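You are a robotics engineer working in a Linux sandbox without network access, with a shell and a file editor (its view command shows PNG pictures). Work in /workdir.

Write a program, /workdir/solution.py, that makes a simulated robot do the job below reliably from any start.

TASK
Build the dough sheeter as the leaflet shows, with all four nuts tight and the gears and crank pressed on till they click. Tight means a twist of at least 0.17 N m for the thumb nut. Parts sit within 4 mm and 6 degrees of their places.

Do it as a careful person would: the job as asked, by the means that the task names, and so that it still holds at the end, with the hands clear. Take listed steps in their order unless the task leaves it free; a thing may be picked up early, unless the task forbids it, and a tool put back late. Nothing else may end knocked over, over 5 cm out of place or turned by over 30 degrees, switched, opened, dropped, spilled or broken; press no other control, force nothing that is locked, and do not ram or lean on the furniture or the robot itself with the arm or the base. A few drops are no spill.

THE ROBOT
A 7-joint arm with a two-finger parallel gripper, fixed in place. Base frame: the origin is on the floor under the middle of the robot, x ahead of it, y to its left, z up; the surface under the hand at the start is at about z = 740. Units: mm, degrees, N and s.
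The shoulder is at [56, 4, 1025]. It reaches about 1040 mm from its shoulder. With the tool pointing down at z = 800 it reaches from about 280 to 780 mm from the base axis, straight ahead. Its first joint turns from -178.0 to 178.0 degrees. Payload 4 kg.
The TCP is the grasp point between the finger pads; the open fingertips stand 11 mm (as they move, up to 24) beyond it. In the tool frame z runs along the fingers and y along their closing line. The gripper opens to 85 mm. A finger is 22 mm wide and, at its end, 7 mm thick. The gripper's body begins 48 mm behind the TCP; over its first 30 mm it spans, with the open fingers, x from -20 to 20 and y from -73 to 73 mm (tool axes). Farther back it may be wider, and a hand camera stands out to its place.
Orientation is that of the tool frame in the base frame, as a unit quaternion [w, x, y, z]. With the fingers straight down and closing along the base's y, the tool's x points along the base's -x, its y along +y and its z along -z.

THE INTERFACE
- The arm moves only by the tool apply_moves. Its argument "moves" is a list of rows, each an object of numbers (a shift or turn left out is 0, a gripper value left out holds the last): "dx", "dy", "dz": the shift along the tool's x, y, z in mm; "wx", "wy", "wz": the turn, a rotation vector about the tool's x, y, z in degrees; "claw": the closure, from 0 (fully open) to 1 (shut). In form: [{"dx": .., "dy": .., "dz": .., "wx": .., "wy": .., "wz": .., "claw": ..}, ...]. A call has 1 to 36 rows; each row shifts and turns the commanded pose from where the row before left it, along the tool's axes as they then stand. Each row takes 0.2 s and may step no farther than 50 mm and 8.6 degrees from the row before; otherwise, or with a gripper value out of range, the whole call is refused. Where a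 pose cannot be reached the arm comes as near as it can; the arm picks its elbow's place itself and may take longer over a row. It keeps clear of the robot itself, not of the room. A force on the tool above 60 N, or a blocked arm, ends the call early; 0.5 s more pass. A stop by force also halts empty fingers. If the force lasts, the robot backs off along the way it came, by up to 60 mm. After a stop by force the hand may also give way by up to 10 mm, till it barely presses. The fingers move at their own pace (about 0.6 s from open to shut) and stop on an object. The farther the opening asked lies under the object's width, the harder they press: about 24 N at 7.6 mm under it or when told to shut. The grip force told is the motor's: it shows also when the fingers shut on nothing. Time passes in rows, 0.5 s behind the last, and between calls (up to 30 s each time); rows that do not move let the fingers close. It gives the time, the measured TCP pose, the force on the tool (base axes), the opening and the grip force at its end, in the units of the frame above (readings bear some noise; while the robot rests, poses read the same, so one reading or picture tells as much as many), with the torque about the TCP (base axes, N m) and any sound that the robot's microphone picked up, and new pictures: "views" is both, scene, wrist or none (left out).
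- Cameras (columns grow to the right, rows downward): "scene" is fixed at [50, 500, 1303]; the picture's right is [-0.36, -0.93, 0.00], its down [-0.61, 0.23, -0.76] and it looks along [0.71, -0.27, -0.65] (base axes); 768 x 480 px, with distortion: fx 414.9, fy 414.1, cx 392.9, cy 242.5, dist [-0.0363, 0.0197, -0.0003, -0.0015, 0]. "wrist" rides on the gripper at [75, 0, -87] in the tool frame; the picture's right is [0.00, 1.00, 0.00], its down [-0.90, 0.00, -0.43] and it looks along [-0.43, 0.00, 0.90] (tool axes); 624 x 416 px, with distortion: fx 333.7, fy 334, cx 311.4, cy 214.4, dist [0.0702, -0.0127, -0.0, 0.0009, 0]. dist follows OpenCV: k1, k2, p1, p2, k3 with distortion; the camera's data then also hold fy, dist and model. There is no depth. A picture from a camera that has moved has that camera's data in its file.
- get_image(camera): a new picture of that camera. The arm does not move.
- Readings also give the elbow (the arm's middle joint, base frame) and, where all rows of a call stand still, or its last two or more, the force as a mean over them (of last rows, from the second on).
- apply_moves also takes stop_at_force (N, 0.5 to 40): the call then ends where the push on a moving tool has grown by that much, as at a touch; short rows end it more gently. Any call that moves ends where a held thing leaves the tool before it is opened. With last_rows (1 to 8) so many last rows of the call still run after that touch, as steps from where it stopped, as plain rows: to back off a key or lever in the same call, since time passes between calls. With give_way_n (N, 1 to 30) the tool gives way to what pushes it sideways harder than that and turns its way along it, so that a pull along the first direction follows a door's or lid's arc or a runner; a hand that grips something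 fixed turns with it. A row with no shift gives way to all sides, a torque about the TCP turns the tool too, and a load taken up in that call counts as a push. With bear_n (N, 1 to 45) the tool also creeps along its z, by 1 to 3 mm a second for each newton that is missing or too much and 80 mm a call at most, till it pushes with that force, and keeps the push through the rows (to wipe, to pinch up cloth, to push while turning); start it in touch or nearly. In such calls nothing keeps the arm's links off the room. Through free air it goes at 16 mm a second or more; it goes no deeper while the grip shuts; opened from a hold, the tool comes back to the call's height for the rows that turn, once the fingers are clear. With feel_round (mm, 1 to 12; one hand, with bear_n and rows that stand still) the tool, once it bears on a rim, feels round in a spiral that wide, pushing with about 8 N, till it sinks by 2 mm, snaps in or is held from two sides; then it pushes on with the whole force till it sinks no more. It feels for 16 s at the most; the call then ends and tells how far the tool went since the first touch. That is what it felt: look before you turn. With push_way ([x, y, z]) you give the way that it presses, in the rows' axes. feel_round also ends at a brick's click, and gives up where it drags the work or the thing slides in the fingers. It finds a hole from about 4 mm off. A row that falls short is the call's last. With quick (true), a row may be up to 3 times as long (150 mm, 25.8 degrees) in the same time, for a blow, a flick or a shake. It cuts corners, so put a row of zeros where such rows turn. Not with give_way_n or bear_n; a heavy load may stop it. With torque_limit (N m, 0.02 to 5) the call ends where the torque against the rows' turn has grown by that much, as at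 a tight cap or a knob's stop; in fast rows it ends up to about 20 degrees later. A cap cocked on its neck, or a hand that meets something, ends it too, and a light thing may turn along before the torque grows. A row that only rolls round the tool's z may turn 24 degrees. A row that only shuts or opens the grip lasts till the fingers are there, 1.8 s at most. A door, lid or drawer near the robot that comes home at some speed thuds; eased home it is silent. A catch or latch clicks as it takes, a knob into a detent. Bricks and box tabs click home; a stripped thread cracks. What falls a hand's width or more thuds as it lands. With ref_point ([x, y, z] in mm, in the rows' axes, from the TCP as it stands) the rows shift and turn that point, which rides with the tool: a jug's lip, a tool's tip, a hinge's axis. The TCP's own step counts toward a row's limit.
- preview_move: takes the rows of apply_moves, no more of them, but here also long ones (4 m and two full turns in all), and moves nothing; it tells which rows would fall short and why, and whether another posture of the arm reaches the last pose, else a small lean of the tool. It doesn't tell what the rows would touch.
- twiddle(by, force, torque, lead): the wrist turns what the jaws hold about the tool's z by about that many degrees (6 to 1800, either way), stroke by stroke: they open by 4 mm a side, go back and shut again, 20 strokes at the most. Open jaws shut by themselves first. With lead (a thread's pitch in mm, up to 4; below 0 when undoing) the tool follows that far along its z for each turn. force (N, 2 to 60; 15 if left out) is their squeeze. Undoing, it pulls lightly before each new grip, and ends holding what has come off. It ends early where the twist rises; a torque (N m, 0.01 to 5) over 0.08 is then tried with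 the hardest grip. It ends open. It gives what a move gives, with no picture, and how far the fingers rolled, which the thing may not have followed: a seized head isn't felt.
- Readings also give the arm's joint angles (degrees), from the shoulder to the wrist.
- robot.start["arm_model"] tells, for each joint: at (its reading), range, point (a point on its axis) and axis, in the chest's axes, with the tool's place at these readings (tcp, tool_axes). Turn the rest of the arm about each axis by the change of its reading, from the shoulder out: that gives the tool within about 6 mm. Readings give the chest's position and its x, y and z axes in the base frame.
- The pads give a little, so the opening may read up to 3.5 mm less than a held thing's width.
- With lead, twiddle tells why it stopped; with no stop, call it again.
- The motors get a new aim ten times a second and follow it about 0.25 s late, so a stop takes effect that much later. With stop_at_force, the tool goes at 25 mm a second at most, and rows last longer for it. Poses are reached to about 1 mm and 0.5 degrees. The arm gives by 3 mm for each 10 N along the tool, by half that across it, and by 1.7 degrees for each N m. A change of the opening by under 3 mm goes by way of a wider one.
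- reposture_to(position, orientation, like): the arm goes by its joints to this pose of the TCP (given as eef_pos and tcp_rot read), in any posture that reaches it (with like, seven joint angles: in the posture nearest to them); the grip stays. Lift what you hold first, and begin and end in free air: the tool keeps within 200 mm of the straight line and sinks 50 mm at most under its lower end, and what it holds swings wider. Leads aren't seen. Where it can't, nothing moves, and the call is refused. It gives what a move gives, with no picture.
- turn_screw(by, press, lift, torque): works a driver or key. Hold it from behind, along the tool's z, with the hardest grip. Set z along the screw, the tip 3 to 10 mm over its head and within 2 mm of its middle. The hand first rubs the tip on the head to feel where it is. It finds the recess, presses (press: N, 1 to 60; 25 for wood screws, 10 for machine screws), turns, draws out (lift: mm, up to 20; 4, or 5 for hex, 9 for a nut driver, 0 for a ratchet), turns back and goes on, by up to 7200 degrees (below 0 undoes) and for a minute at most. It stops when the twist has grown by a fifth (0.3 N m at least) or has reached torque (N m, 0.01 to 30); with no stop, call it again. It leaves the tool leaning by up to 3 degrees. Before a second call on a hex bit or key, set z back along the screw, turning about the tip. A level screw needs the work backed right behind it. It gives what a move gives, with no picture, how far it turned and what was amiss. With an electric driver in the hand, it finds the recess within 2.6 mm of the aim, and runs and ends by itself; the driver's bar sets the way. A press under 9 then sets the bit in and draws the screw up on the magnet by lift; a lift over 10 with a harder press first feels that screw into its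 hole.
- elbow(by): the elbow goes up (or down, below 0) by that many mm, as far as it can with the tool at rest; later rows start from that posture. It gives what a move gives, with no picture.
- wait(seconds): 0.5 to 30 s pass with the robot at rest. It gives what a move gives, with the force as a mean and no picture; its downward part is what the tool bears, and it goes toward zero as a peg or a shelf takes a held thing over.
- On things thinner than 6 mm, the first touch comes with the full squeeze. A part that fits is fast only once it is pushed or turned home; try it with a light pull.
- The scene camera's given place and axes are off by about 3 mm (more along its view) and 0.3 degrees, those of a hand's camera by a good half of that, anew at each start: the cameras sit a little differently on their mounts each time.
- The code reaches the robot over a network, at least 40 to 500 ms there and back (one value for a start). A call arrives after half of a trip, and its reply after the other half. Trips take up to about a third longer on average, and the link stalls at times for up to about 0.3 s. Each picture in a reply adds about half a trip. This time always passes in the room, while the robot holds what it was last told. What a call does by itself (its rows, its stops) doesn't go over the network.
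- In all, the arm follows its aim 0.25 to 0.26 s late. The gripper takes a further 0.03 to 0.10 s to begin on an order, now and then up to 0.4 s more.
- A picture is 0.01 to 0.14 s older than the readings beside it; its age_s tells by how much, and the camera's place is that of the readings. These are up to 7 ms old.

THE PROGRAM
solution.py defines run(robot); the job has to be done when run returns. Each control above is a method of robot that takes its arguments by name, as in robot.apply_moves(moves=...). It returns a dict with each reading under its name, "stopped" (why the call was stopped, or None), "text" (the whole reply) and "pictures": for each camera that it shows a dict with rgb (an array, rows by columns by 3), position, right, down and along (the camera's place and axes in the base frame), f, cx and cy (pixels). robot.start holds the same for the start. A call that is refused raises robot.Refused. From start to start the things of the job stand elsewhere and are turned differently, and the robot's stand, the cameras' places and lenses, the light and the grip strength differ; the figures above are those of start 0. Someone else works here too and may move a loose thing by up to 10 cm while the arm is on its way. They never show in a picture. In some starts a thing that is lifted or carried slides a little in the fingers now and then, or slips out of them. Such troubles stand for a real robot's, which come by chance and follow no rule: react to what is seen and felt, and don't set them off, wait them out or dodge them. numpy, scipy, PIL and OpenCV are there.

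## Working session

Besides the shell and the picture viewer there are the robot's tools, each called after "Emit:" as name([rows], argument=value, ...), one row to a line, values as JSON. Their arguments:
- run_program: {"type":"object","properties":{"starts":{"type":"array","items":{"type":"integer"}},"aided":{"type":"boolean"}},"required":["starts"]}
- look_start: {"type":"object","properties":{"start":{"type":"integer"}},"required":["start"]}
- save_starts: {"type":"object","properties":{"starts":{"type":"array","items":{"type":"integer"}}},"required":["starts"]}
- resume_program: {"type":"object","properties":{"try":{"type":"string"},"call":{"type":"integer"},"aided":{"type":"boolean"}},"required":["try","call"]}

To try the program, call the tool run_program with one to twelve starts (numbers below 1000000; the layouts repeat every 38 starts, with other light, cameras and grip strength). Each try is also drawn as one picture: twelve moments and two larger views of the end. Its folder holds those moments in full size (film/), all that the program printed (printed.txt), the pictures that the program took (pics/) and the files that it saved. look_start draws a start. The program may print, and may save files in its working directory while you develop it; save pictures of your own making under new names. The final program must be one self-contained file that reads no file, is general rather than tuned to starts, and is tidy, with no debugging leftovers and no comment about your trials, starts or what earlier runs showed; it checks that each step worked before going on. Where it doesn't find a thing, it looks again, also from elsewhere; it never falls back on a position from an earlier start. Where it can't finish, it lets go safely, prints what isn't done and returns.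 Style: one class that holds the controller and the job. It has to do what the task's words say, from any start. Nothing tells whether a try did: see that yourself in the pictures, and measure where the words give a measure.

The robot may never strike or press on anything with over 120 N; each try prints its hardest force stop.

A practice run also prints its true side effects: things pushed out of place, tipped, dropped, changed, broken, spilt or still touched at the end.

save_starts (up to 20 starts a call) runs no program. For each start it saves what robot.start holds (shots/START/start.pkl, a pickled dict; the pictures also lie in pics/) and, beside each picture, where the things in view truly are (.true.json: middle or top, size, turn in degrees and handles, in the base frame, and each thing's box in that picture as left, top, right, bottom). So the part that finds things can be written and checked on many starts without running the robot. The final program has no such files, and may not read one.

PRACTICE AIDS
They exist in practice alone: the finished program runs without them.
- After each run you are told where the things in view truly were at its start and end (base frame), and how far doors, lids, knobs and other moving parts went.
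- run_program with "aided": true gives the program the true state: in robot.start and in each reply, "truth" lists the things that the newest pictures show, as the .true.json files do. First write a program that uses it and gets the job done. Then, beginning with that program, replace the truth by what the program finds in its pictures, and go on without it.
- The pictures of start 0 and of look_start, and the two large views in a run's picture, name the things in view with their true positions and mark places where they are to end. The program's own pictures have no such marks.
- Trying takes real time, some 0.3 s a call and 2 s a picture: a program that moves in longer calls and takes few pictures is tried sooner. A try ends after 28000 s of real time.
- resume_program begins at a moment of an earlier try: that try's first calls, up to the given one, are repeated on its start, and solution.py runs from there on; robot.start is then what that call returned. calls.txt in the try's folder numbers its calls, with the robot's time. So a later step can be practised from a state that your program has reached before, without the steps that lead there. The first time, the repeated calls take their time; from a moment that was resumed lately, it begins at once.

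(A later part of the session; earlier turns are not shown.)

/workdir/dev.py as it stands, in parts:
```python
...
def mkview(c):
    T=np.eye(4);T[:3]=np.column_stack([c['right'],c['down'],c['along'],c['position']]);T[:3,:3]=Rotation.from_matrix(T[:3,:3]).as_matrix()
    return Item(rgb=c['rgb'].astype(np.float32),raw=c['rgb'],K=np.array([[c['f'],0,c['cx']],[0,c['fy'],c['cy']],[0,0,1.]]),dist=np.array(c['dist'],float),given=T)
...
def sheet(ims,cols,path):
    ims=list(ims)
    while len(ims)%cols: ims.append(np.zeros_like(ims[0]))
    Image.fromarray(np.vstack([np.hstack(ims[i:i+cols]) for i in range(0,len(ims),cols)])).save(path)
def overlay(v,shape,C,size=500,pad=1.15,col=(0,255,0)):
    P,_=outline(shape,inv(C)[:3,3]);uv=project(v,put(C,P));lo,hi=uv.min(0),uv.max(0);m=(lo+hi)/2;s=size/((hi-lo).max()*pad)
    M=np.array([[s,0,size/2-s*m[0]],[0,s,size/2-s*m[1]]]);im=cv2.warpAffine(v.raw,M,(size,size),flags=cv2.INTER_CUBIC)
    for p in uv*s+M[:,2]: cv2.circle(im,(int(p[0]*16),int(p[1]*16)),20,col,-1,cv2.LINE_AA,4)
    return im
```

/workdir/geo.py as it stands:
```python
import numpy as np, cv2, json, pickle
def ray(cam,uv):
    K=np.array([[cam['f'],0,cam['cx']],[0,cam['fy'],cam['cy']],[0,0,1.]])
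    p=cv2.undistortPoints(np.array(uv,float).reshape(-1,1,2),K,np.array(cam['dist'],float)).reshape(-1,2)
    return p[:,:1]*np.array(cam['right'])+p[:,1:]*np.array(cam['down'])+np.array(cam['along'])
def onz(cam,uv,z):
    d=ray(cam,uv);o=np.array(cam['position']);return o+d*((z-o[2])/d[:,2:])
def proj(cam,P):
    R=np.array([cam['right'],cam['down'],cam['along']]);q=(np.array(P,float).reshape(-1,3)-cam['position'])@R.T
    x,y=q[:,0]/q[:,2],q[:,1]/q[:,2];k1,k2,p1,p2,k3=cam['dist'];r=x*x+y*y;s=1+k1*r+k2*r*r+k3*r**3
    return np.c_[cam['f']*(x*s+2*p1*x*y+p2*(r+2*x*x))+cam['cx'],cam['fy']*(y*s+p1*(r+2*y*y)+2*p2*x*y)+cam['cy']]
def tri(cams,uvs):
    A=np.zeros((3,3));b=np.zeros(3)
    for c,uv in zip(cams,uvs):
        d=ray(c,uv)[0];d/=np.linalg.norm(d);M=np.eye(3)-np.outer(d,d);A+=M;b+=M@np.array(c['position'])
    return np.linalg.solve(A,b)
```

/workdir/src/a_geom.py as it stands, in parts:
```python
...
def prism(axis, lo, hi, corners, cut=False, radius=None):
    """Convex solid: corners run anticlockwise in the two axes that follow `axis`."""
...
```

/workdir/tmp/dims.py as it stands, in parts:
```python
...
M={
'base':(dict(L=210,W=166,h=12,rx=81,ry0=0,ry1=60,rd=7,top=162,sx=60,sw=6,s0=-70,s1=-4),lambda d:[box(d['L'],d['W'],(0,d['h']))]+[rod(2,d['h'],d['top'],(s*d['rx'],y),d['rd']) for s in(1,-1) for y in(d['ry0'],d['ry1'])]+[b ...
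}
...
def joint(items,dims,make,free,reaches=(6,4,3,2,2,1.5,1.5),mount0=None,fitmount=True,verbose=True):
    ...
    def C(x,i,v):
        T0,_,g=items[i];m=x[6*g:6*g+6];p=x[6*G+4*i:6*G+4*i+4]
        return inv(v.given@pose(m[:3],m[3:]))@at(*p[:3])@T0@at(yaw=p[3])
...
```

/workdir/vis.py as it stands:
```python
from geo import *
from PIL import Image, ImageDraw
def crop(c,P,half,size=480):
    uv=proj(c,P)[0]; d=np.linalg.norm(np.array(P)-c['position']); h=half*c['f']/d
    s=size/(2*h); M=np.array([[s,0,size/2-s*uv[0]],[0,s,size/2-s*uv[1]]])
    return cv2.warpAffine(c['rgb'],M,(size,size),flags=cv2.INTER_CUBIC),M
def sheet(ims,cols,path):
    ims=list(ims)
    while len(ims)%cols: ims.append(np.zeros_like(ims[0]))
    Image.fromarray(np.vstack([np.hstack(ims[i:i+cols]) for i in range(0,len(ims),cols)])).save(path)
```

View /workdir/tmp/leaf8.png

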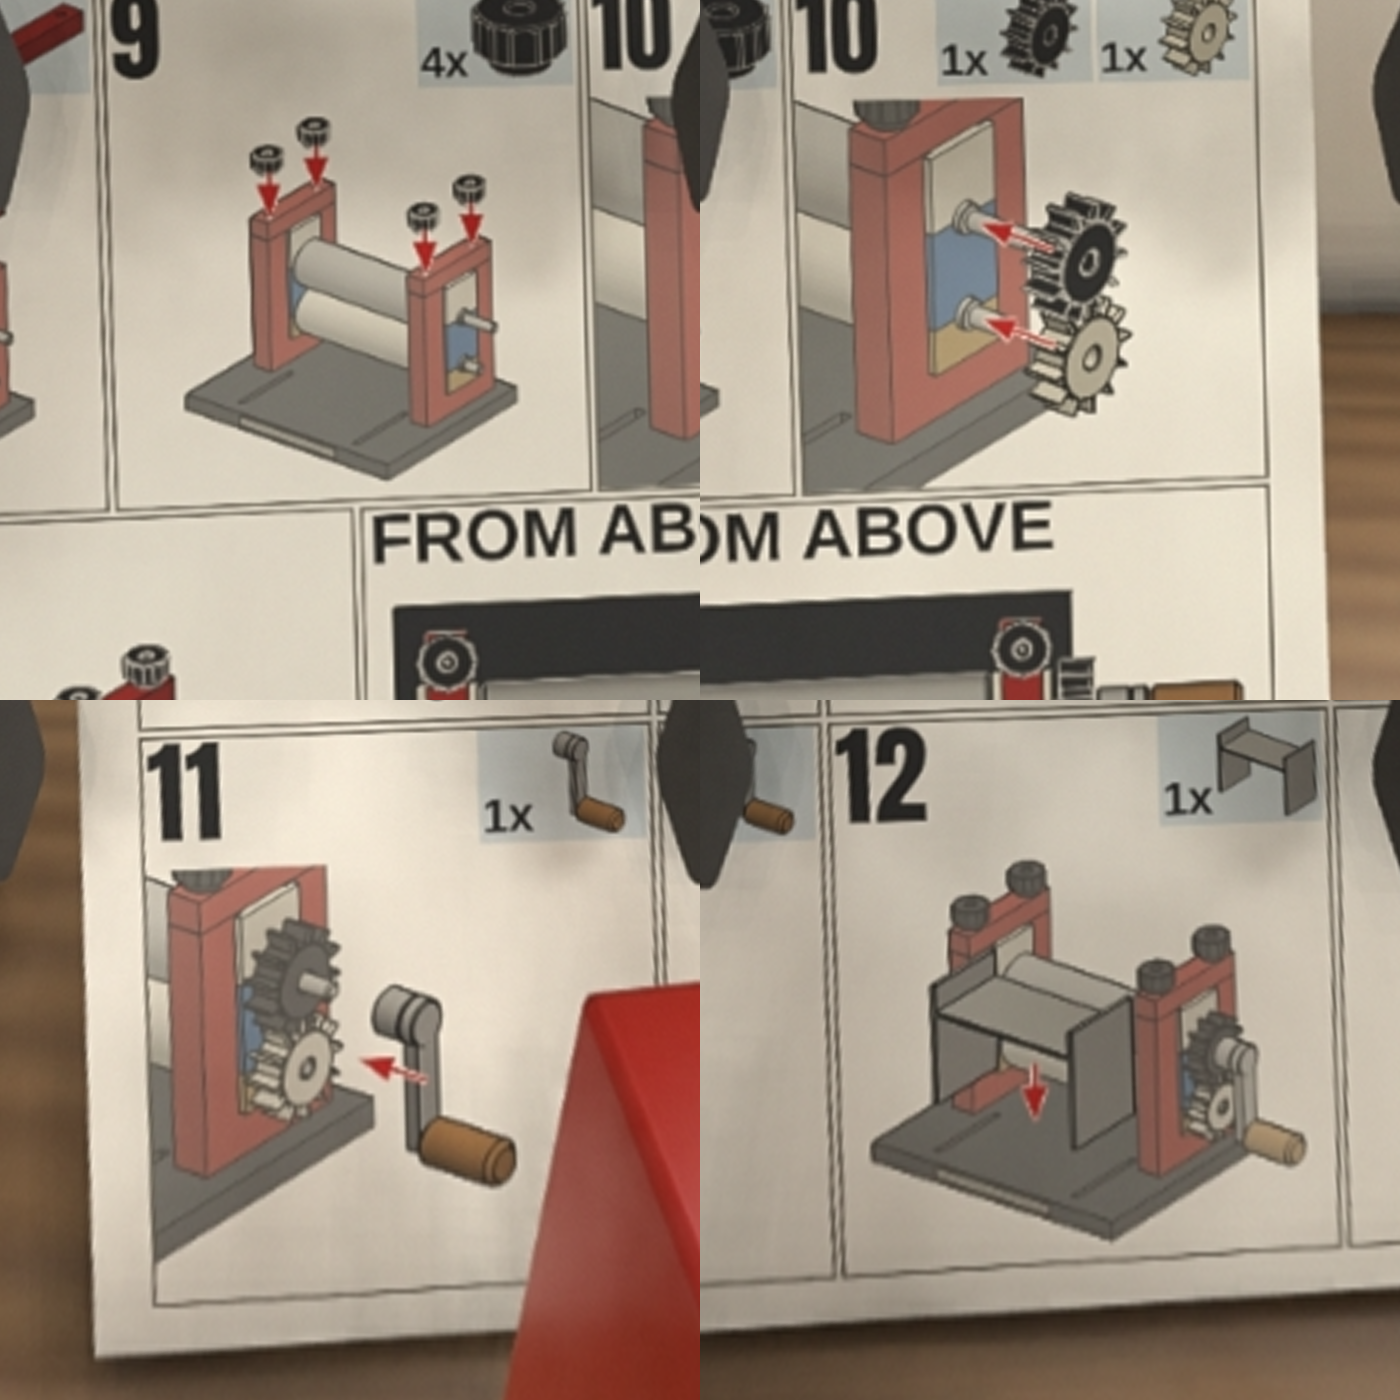

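```bash
cd /workdir && cat > tmp/d2.py <<'E'
src=open('/workdir/tmp/dims.py').read().split("if __name__")[0];exec(src)
np.set_printoptions(suppress=True,precision=2)
L5=pickle.load(open('runs/005_start8/log.pkl','rb'));L6=pickle.load(open('runs/006_start8/log.pkl','rb'));L7=pickle.load(open('runs/007_start8/log.pkl','rb'))[0]
V5=[mkview(c) for c in L5];V6=[mkview(c) for t,c in L6];V7=[mkview(c) for t,c in L7]
if __name__=='__main__':
    for i,(t,c) in enumerate(L6): print(i,t,np.round(c['position']))
    for i,(t,c) in enumerate(L7): print(i,t,np.round(c['position']))
    d,mk=M['base'];d.update(W=167,h=14,rx=82,ry0=-1.5,ry1=58.5,rd=6)
    items=[(at(397,49,740,-95),V5[18:21]+V6[6:9],0)]
    t=time.time();x,C,sh=joint(items,d,mk,[k for k in d if k not in('L',)],reaches=(6,4,3,2,1.5,1.5));print(x[:10],time.time()-t)
    sheet([overlay(v,sh,C(x,0,v),600) for v in items[0][1]],3,'tmp/a.png')
E
python3 tmp/d2.py
```

```text
0 (359, 494, 748) [358. 495. 883.]
1 (359, 494, 748) [312. 577. 813.]
2 (503, 327, 748) [503. 326. 894.]
3 (503, 327, 748) [547. 380. 866.]
4 (529, 247, 860) [ 528.  245. 1004.]
5 (529, 247, 800) [496. 376. 935.]
6 (397, 49, 800) [ 396.   48. 1061.]
7 (397, 49, 800) [ 410.  196. 1012.]
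8 (397, 49, 800) [ 546.   36. 1014.]
9 (496, -290, 766) [ 495. -289.  997.]
10 (496, -190, 766) [ 497. -190.  927.]
11 (496, -385, 766) [ 495. -385.  925.]
12 (337, -353, 785) [ 336. -352.  995.]
13 (337, -353, 785) [ 426. -253.  946.]
0 (239, -102, 765) [ 238. -102.  925.]
1 (239, -102, 765) [289. -13. 851.]
2 (309, -235, 765) [ 310. -235.  924.]
3 (309, -235, 765) [ 309. -138.  862.]
4 (309, -235, 765) [ 360. -146.  853.]
5 (360, -138, 760) [ 361. -138.  919.]
6 (360, -138, 760) [361. -44. 856.]
7 (360, -138, 760) [412. -50. 846.]
rms 0.272 {'L': 210.0, 'W': 166.59, 'h': 16.75, 'rx': 82.06, 'ry0': -1.25, 'ry1': 58.84, 'rd': 5.73, 'top': 161.31, 'sx': 60.05, 'sw': 6.0, 's0': -69.98, 's1': -4.31}
[ 0.46  0.54 -0.04 -0.07 -0.17 -0.04 -0.04 -0.63  0.   -0.45] 22.840112924575806
```

View /workdir/tmp/a.png

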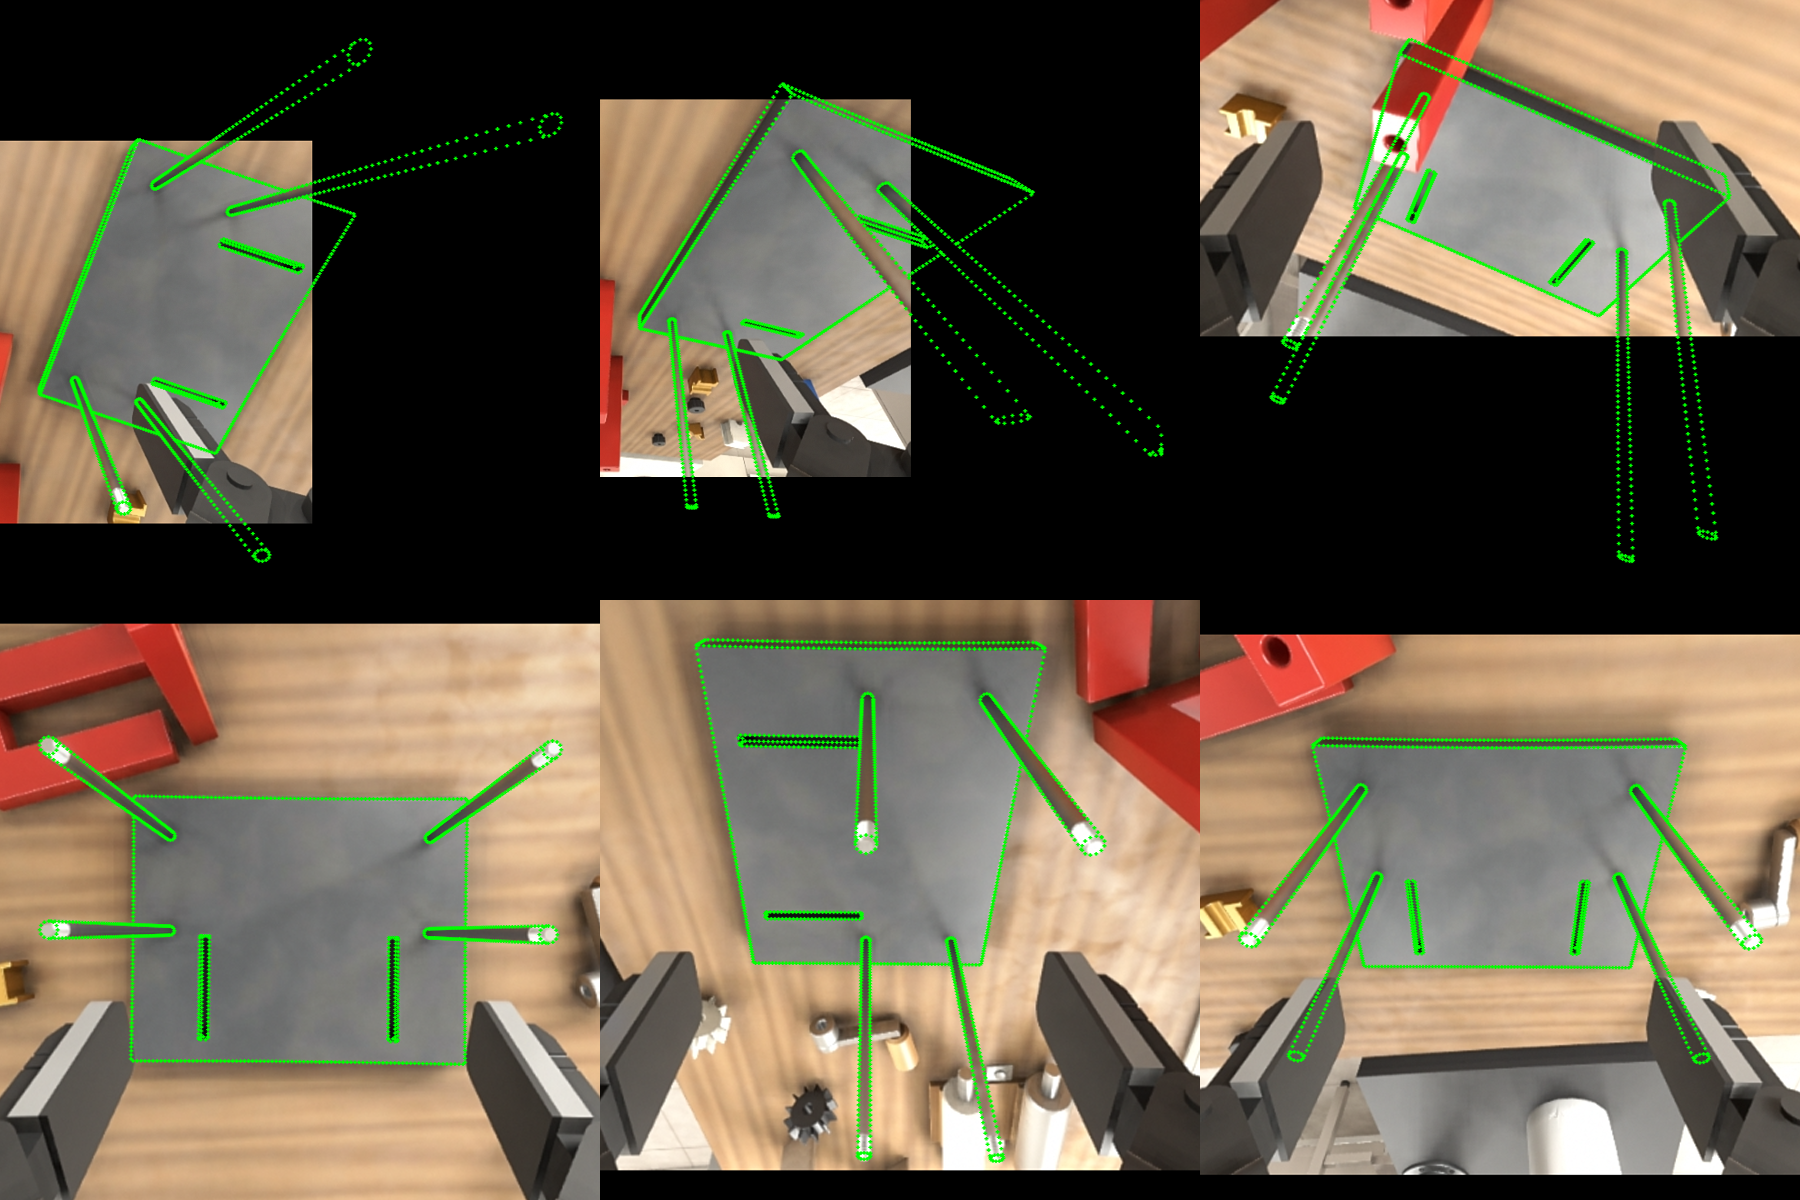

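```bash
cd /workdir && cat > tmp/d3.py <<'E'
exec(open('/workdir/tmp/d2.py').read().split("if __name__=='__main__':\n    for i,(t,c)")[0])
m0=np.array([0.46,0.54,-0.04,-0.07,-0.17,-0.04])
ims=[]
def go(name,d,mk,T,vs,free=None,size=450):
    x,C,sh=joint([(T,vs,0)],d,mk,free or list(d),mount0=m0,fitmount=False,reaches=(7,5,4,3,2,2));print(name,x[6:10])
    for v in vs: ims.append(overlay(v,sh,C(x,0,v),size))
b=dict(t=26,l=40,g=20,web=30,seat=14)
go('bronze',dict(b,h=20,z=20),lambda d:H(d['h'],[d['z']],d),at(319,433,740,126),V5[0:4])
go('top',dict(b,h=34,z=0),lambda d:H(d['h'],[d['z']],d),at(255,397,740,79),V5[4:8])
go('gap',dict(b,h=43,z=0,z2=43),lambda d:H(d['h'],[d['z'],d['z2']],d),at(254,237,740,110),V5[8:12])
sheet(ims,4,'tmp/a.png')
E
python3 tmp/d3.py
```

```text
rms 0.392 {'t': 25.76, 'l': 39.36, 'g': 19.2, 'web': 28.86, 'seat': 14.89, 'h': 20.0, 'z': 20.59}
bronze [ 0.2  -0.58  0.   -0.1 ]
rms 0.43 {'t': 26.0, 'l': 39.98, 'g': 19.27, 'web': 29.02, 'seat': 14.12, 'h': 33.69, 'z': 0.39}
top [-0.92 -0.34  0.    0.33]
rms 0.359 {'t': 25.58, 'l': 39.53, 'g': 19.44, 'web': 28.6, 'seat': 13.68, 'h': 43.16, 'z': 0.74, 'z2': 43.37}
gap [ 0.16  0.4   0.   -0.07]
```

View /workdir/tmp/a.png

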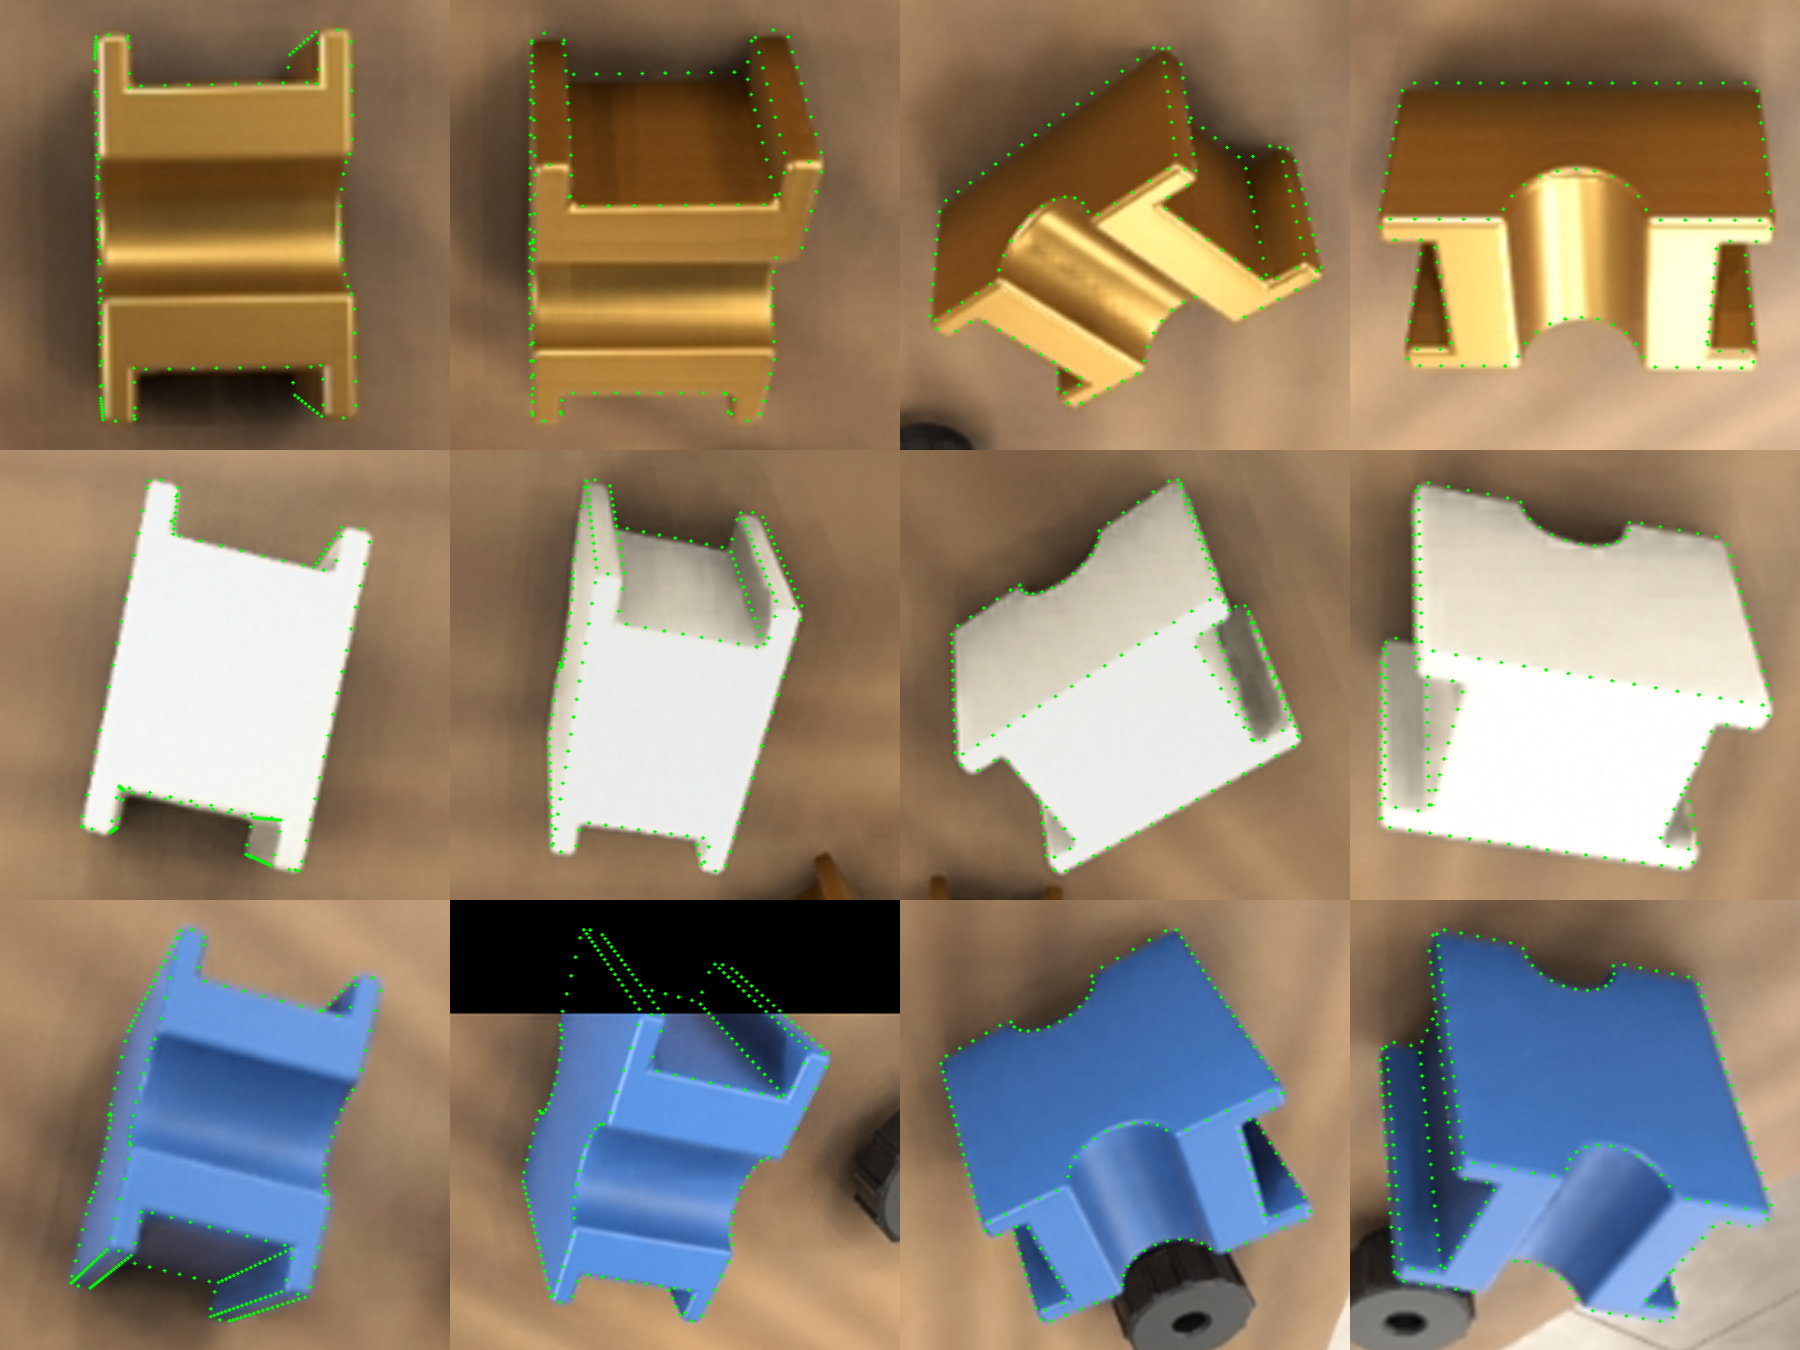

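```bash
cd /workdir && cat > tmp/d4.py <<'E'
exec(open('/workdir/tmp/d3.py').read().split("b=dict(t=26")[0])
holes=lambda h,d:[rod(2,0,h,(0,s*d['hy']),d['hd'],True) for s in(1,-1)]
go('cheek',dict(t=18,l=86,h=120,sw=30,z0=24,hy=30,hd=8),lambda d:[box(d['t'],d['l'],(0,d['h'])),box(d['t'],d['sw'],(d['z0'],d['h']),True)]+holes(d['h'],d),at(529,247,740,-76),V5[16:18])
go('cap',dict(t=18,l=86,h=16,hy=30,hd=8),lambda d:[box(d['t'],d['l'],(0,d['h']))]+holes(d['h'],d),at(503,327,740,-94),V5[14:16]+V6[2:4])
go('nut',dict(d=23,h=17,z=4,c=16,hd=6),lambda d:[rod(2,d['z'],d['h'],(0,0),d['d']),rod(2,0,d['z'],(0,0),d['c']),rod(2,0,d['h'],(0,0),d['hd'],True)],at(359,494,740,0),V5[12:14]+V6[0:2])
go('bridge',dict(L=124,t=4,w=64,h=90,z0=77,z1=80,y0=-32,y1=32),lambda d:[box((s*d['L']/2,s*(d['L']/2-d['t'])),d['w'],(0,d['h'])) for s in(1,-1)]+[box(d['L']-2*d['t'],(d['y0'],d['y1']),(d['z0'],d['z1']))],at(337,-353,740,-42),V6[12:14])
sheet(ims,4,'tmp/a.png')
E
python3 tmp/d4.py
```

```text
rms 0.405 {'t': 17.19, 'l': 85.43, 'h': 120.78, 'sw': 30.58, 'z0': 21.29, 'hy': 29.89, 'hd': 7.73}
cheek [ 0.03 -0.44 -0.   -0.11]
rms 0.4 {'t': 17.71, 'l': 85.55, 'h': 16.07, 'hy': 30.03, 'hd': 7.71}
cap [-0.32 -0.85  0.   -0.18]
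rms 0.432 {'d': 24.64, 'h': 17.11, 'z': 6.49, 'c': 13.74, 'hd': 6.52}
nut [ 0.18 -0.43  0.   -0.  ]
rms 0.273 {'L': 123.68, 't': 3.55, 'w': 63.08, 'h': 89.83, 'z0': 69.6, 'z1': 73.81, 'y0': -31.27, 'y1': 31.41}
bridge [ 0.41 -0.6  -0.    0.17]
```

View /workdir/tmp/a.png

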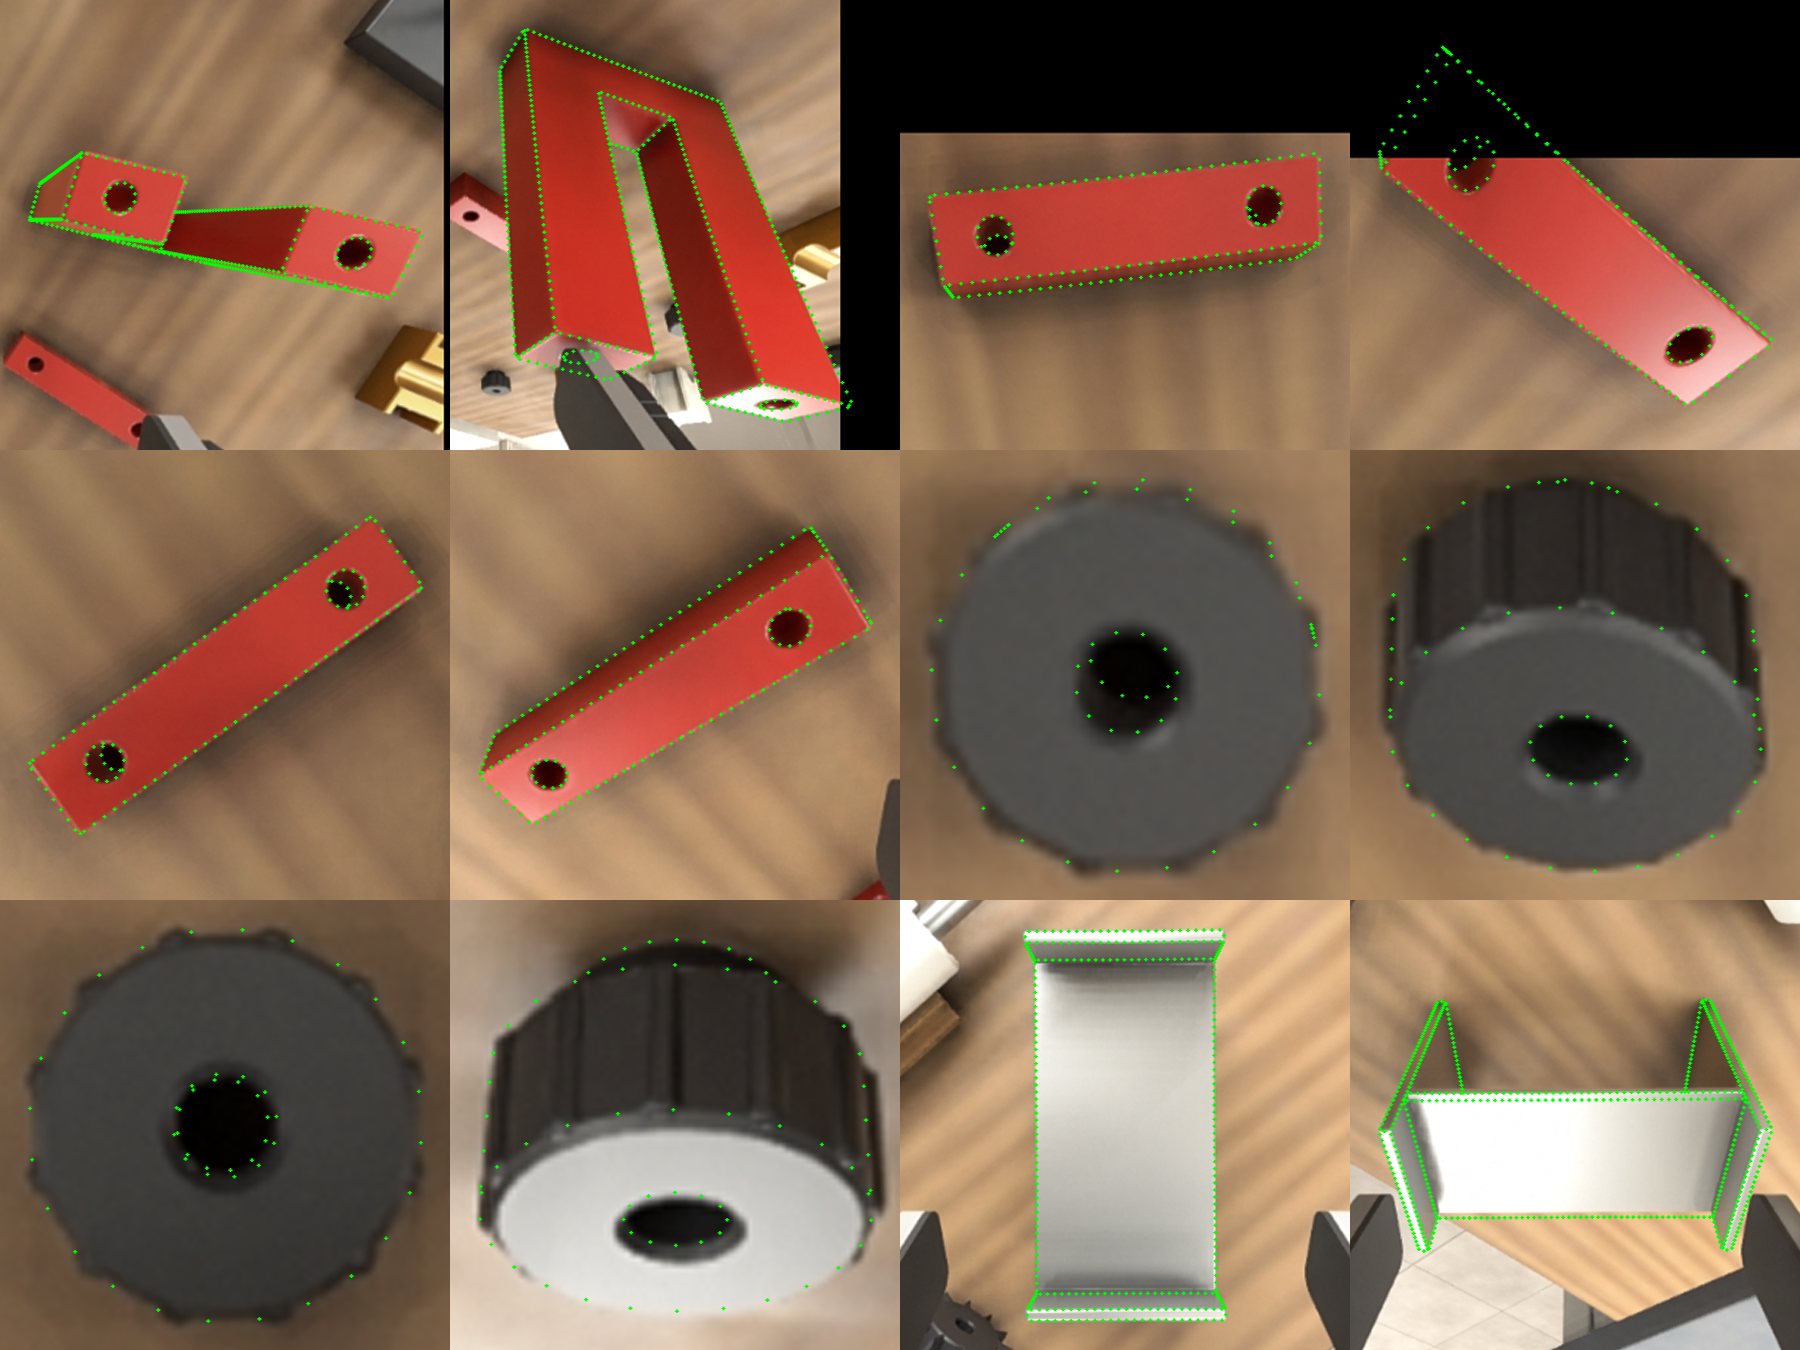

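```bash
cd /workdir && cat > tmp/d5.py <<'E'
exec(open('/workdir/tmp/d3.py').read().split("b=dict(t=26")[0])
sheet([cv2.resize(v.raw,None,fx=1.45,fy=1.45,interpolation=cv2.INTER_CUBIC) for v in V6[9:12]+V7[5:6]],2,'tmp/a.png')
E
python3 tmp/d5.py
```

```text
(no output)
```

View /workdir/tmp/a.png

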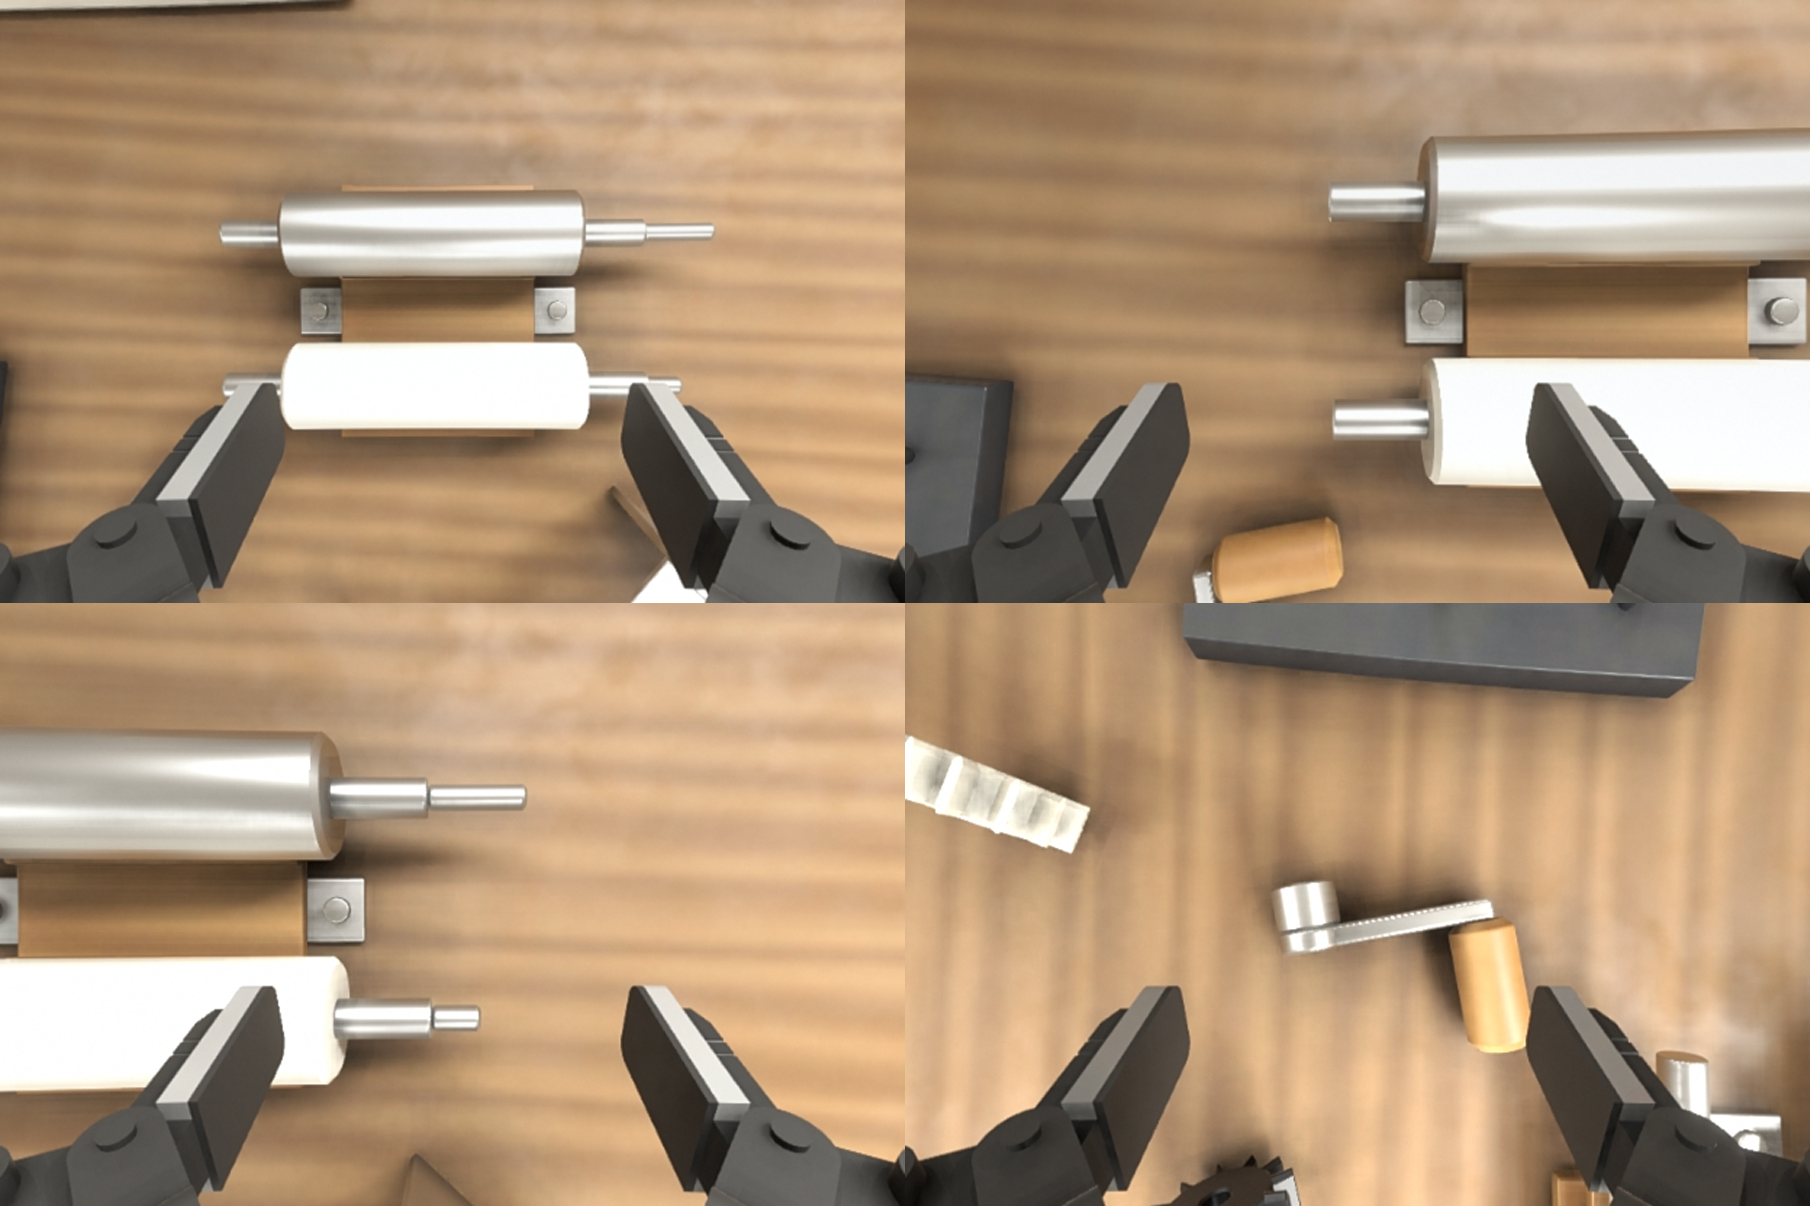

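```bash
cd /workdir && cat > tmp/d6.py <<'E'
exec(open('/workdir/tmp/d3.py').read().split("b=dict(t=26")[0])
def R(d): return [rod(0,-d['b'],d['b'],(0,d['z']),d['D']),rod(0,-d['s0'],d['s1'],(0,d['z']),d['ds']),rod(0,d['s1'],d['e'],(0,d['z']),d['de'])]
r=dict(b=69,z=26,D=40,s0=98,s1=98,ds=12,de=8)
go('steel',dict(r,e=130),R,at(532,-279,740,-90),V6[9:12],size=600)
go('white',dict(r,e=114),R,at(460,-280,740,-90),V6[9:12],size=600)
sheet(ims,3,'tmp/a.png')
import geo
c=L7[5][1]
print(geo.onz(c,np.array([[1305-905,905-603],[1490-905,990-603],[1480-905,910-603],[1310-905,940-603]])/1.45,750))
from vis import crop
sheet([crop(c,t,45,450)[0] for t,c in L7],4,'tmp/b.png')
E
python3 tmp/d6.py
```

```text
rms 0.325 {'b': 65.5, 'z': 26.49, 'D': 40.0, 's0': 98.11, 's1': 97.71, 'ds': 7.64, 'de': 4.83, 'e': 129.27}
steel [-0.24 -0.06  0.    0.13]
rms 0.323 {'b': 66.94, 'z': 29.26, 'D': 39.59, 's0': 97.05, 's1': 98.72, 'ds': 7.09, 'de': 5.11, 'e': 113.89}
white [ 0.4   0.49  0.   -0.02]
[[ 343.51 -134.74  750.  ]
 [ 407.79 -164.48  750.  ]
 [ 404.52 -136.69  750.  ]
 [ 345.22 -146.97  750.  ]]
```

View /workdir/tmp/b.png

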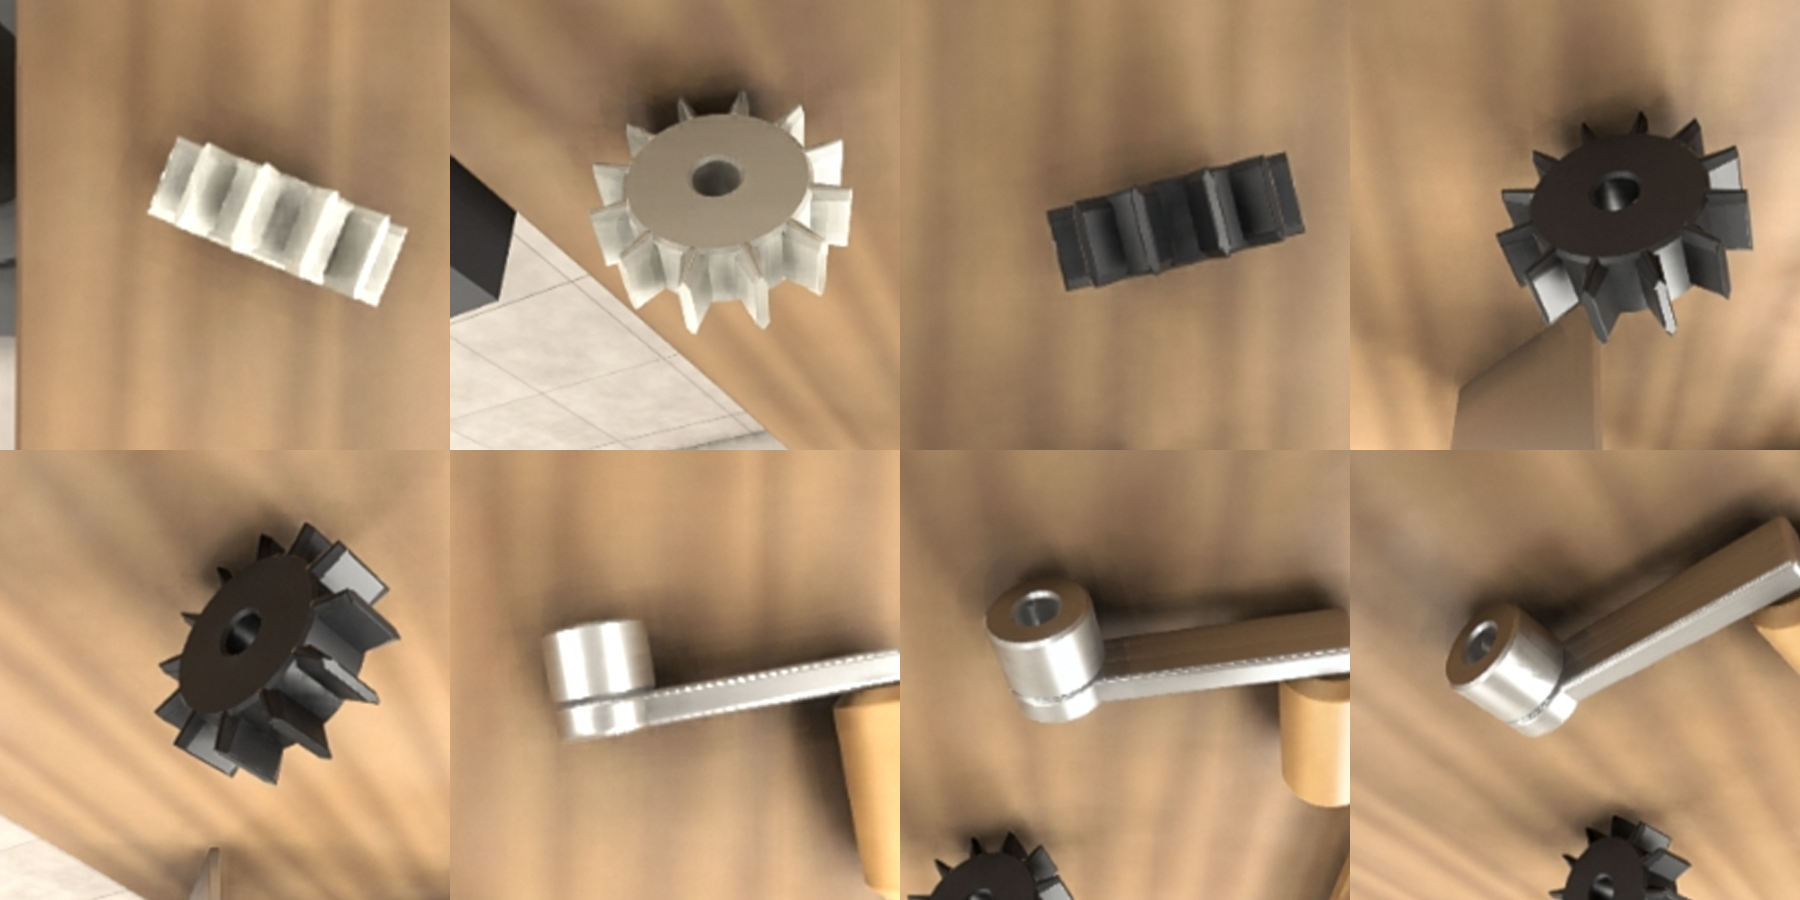

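```bash
cd /workdir && cat > tmp/d7.py <<'E'
exec(open('/workdir/tmp/d3.py').read().split("b=dict(t=26")[0])
def G(d):
    z=d['z'];out=[rod(0,-d['w']/2,d['w']/2,(0,z),d['root']),rod(0,-d['w']/2,d['w']/2,(0,z),d['bore'],True)]
    for a in np.radians(np.arange(15,360,30)):
        c,s=np.cos(a),np.sin(a);pts=np.array([(d['root']/2-1,-d['tw']/2),(d['tip'],-d['tt']/2),(d['tip'],d['tt']/2),(d['root']/2-1,d['tw']/2)])@[[c,s],[-s,c]]+(0,z)
        out.append(prism(0,-d['w2']/2,d['w2']/2,pts))
    return out
g=dict(z=24.5,w=15,w2=14,root=36,bore=9,tip=25,tw=4.5,tt=1)
import geo
for i,px in((0,[(165,175),(395,265)]),(2,[(1058-900,250),(1295-900,192)])):
    t,c=L7[i];from vis import crop
    Mx=crop(c,t,45,450)[1];uv=(np.array(px)-Mx[:,2])/Mx[0,0];p=geo.onz(c,uv,771);m=p.mean(0);yaw=np.degrees(np.arctan2(*(p[1]-p[0])[1::-1]))-90;print(m,yaw)
    go('gear',g,G,at(m[0],m[1],740,yaw),V7[0:2] if i==0 else V7[2:5])
# crank: x along bore (hub face at x=0, outward +), y toward the handle
def K(d): z=d['z'];return [rod(0,0,d['hl'],(0,z),d['hd']),rod(0,d['hl'],d['a1'],(0,z),d['ad']),box((d['a0'],d['a1']),(0,d['al']),(z-d['aw']/2,z+d['aw']/2)),rod(0,d['a1'],d['e'],(d['r'],d['z2']),d['gd']),rod(0,0,d['hl'],(0,z),d['bore'],True)]
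go('crank',dict(z=10,z2=10,hl=15,hd=20,a0=15.5,a1=21,ad=17,al=62,aw=14,e=60,r=58,gd=20,bore=9),K,at(342.5,-127.5,740,-80),V7[5:8])
sheet(ims,4,'tmp/a.png')
E
python3 tmp/d7.py
```

```text
[ 249.47 -101.01  771.  ] -111.21339127001039
rms 0.355 {'z': 24.71, 'w': 16.09, 'w2': 15.95, 'root': 33.95, 'bore': 8.49, 'tip': 24.51, 'tw': 0.89, 'tt': 2.13}
gear [-0.54 -0.93  0.   -0.67]
[ 318.88 -234.28  771.  ] -76.34067150131783
rms 0.471 {'z': 24.43, 'w': 14.46, 'w2': 14.47, 'root': 35.58, 'bore': 8.88, 'tip': 24.62, 'tw': 3.34, 'tt': 1.52}
gear [-0.16 -0.41 -0.    0.38]
rms 0.317 {'z': 11.65, 'z2': 11.7, 'hl': 14.59, 'hd': 21.13, 'a0': 15.9, 'a1': 22.53, 'ad': 11.18, 'al': 61.34, 'aw': 12.25, 'e': 63.12, 'r': 57.62, 'gd': 22.01, 'bore': 10.5}
crank [ 0.17 -0.74  0.   -0.02]
```

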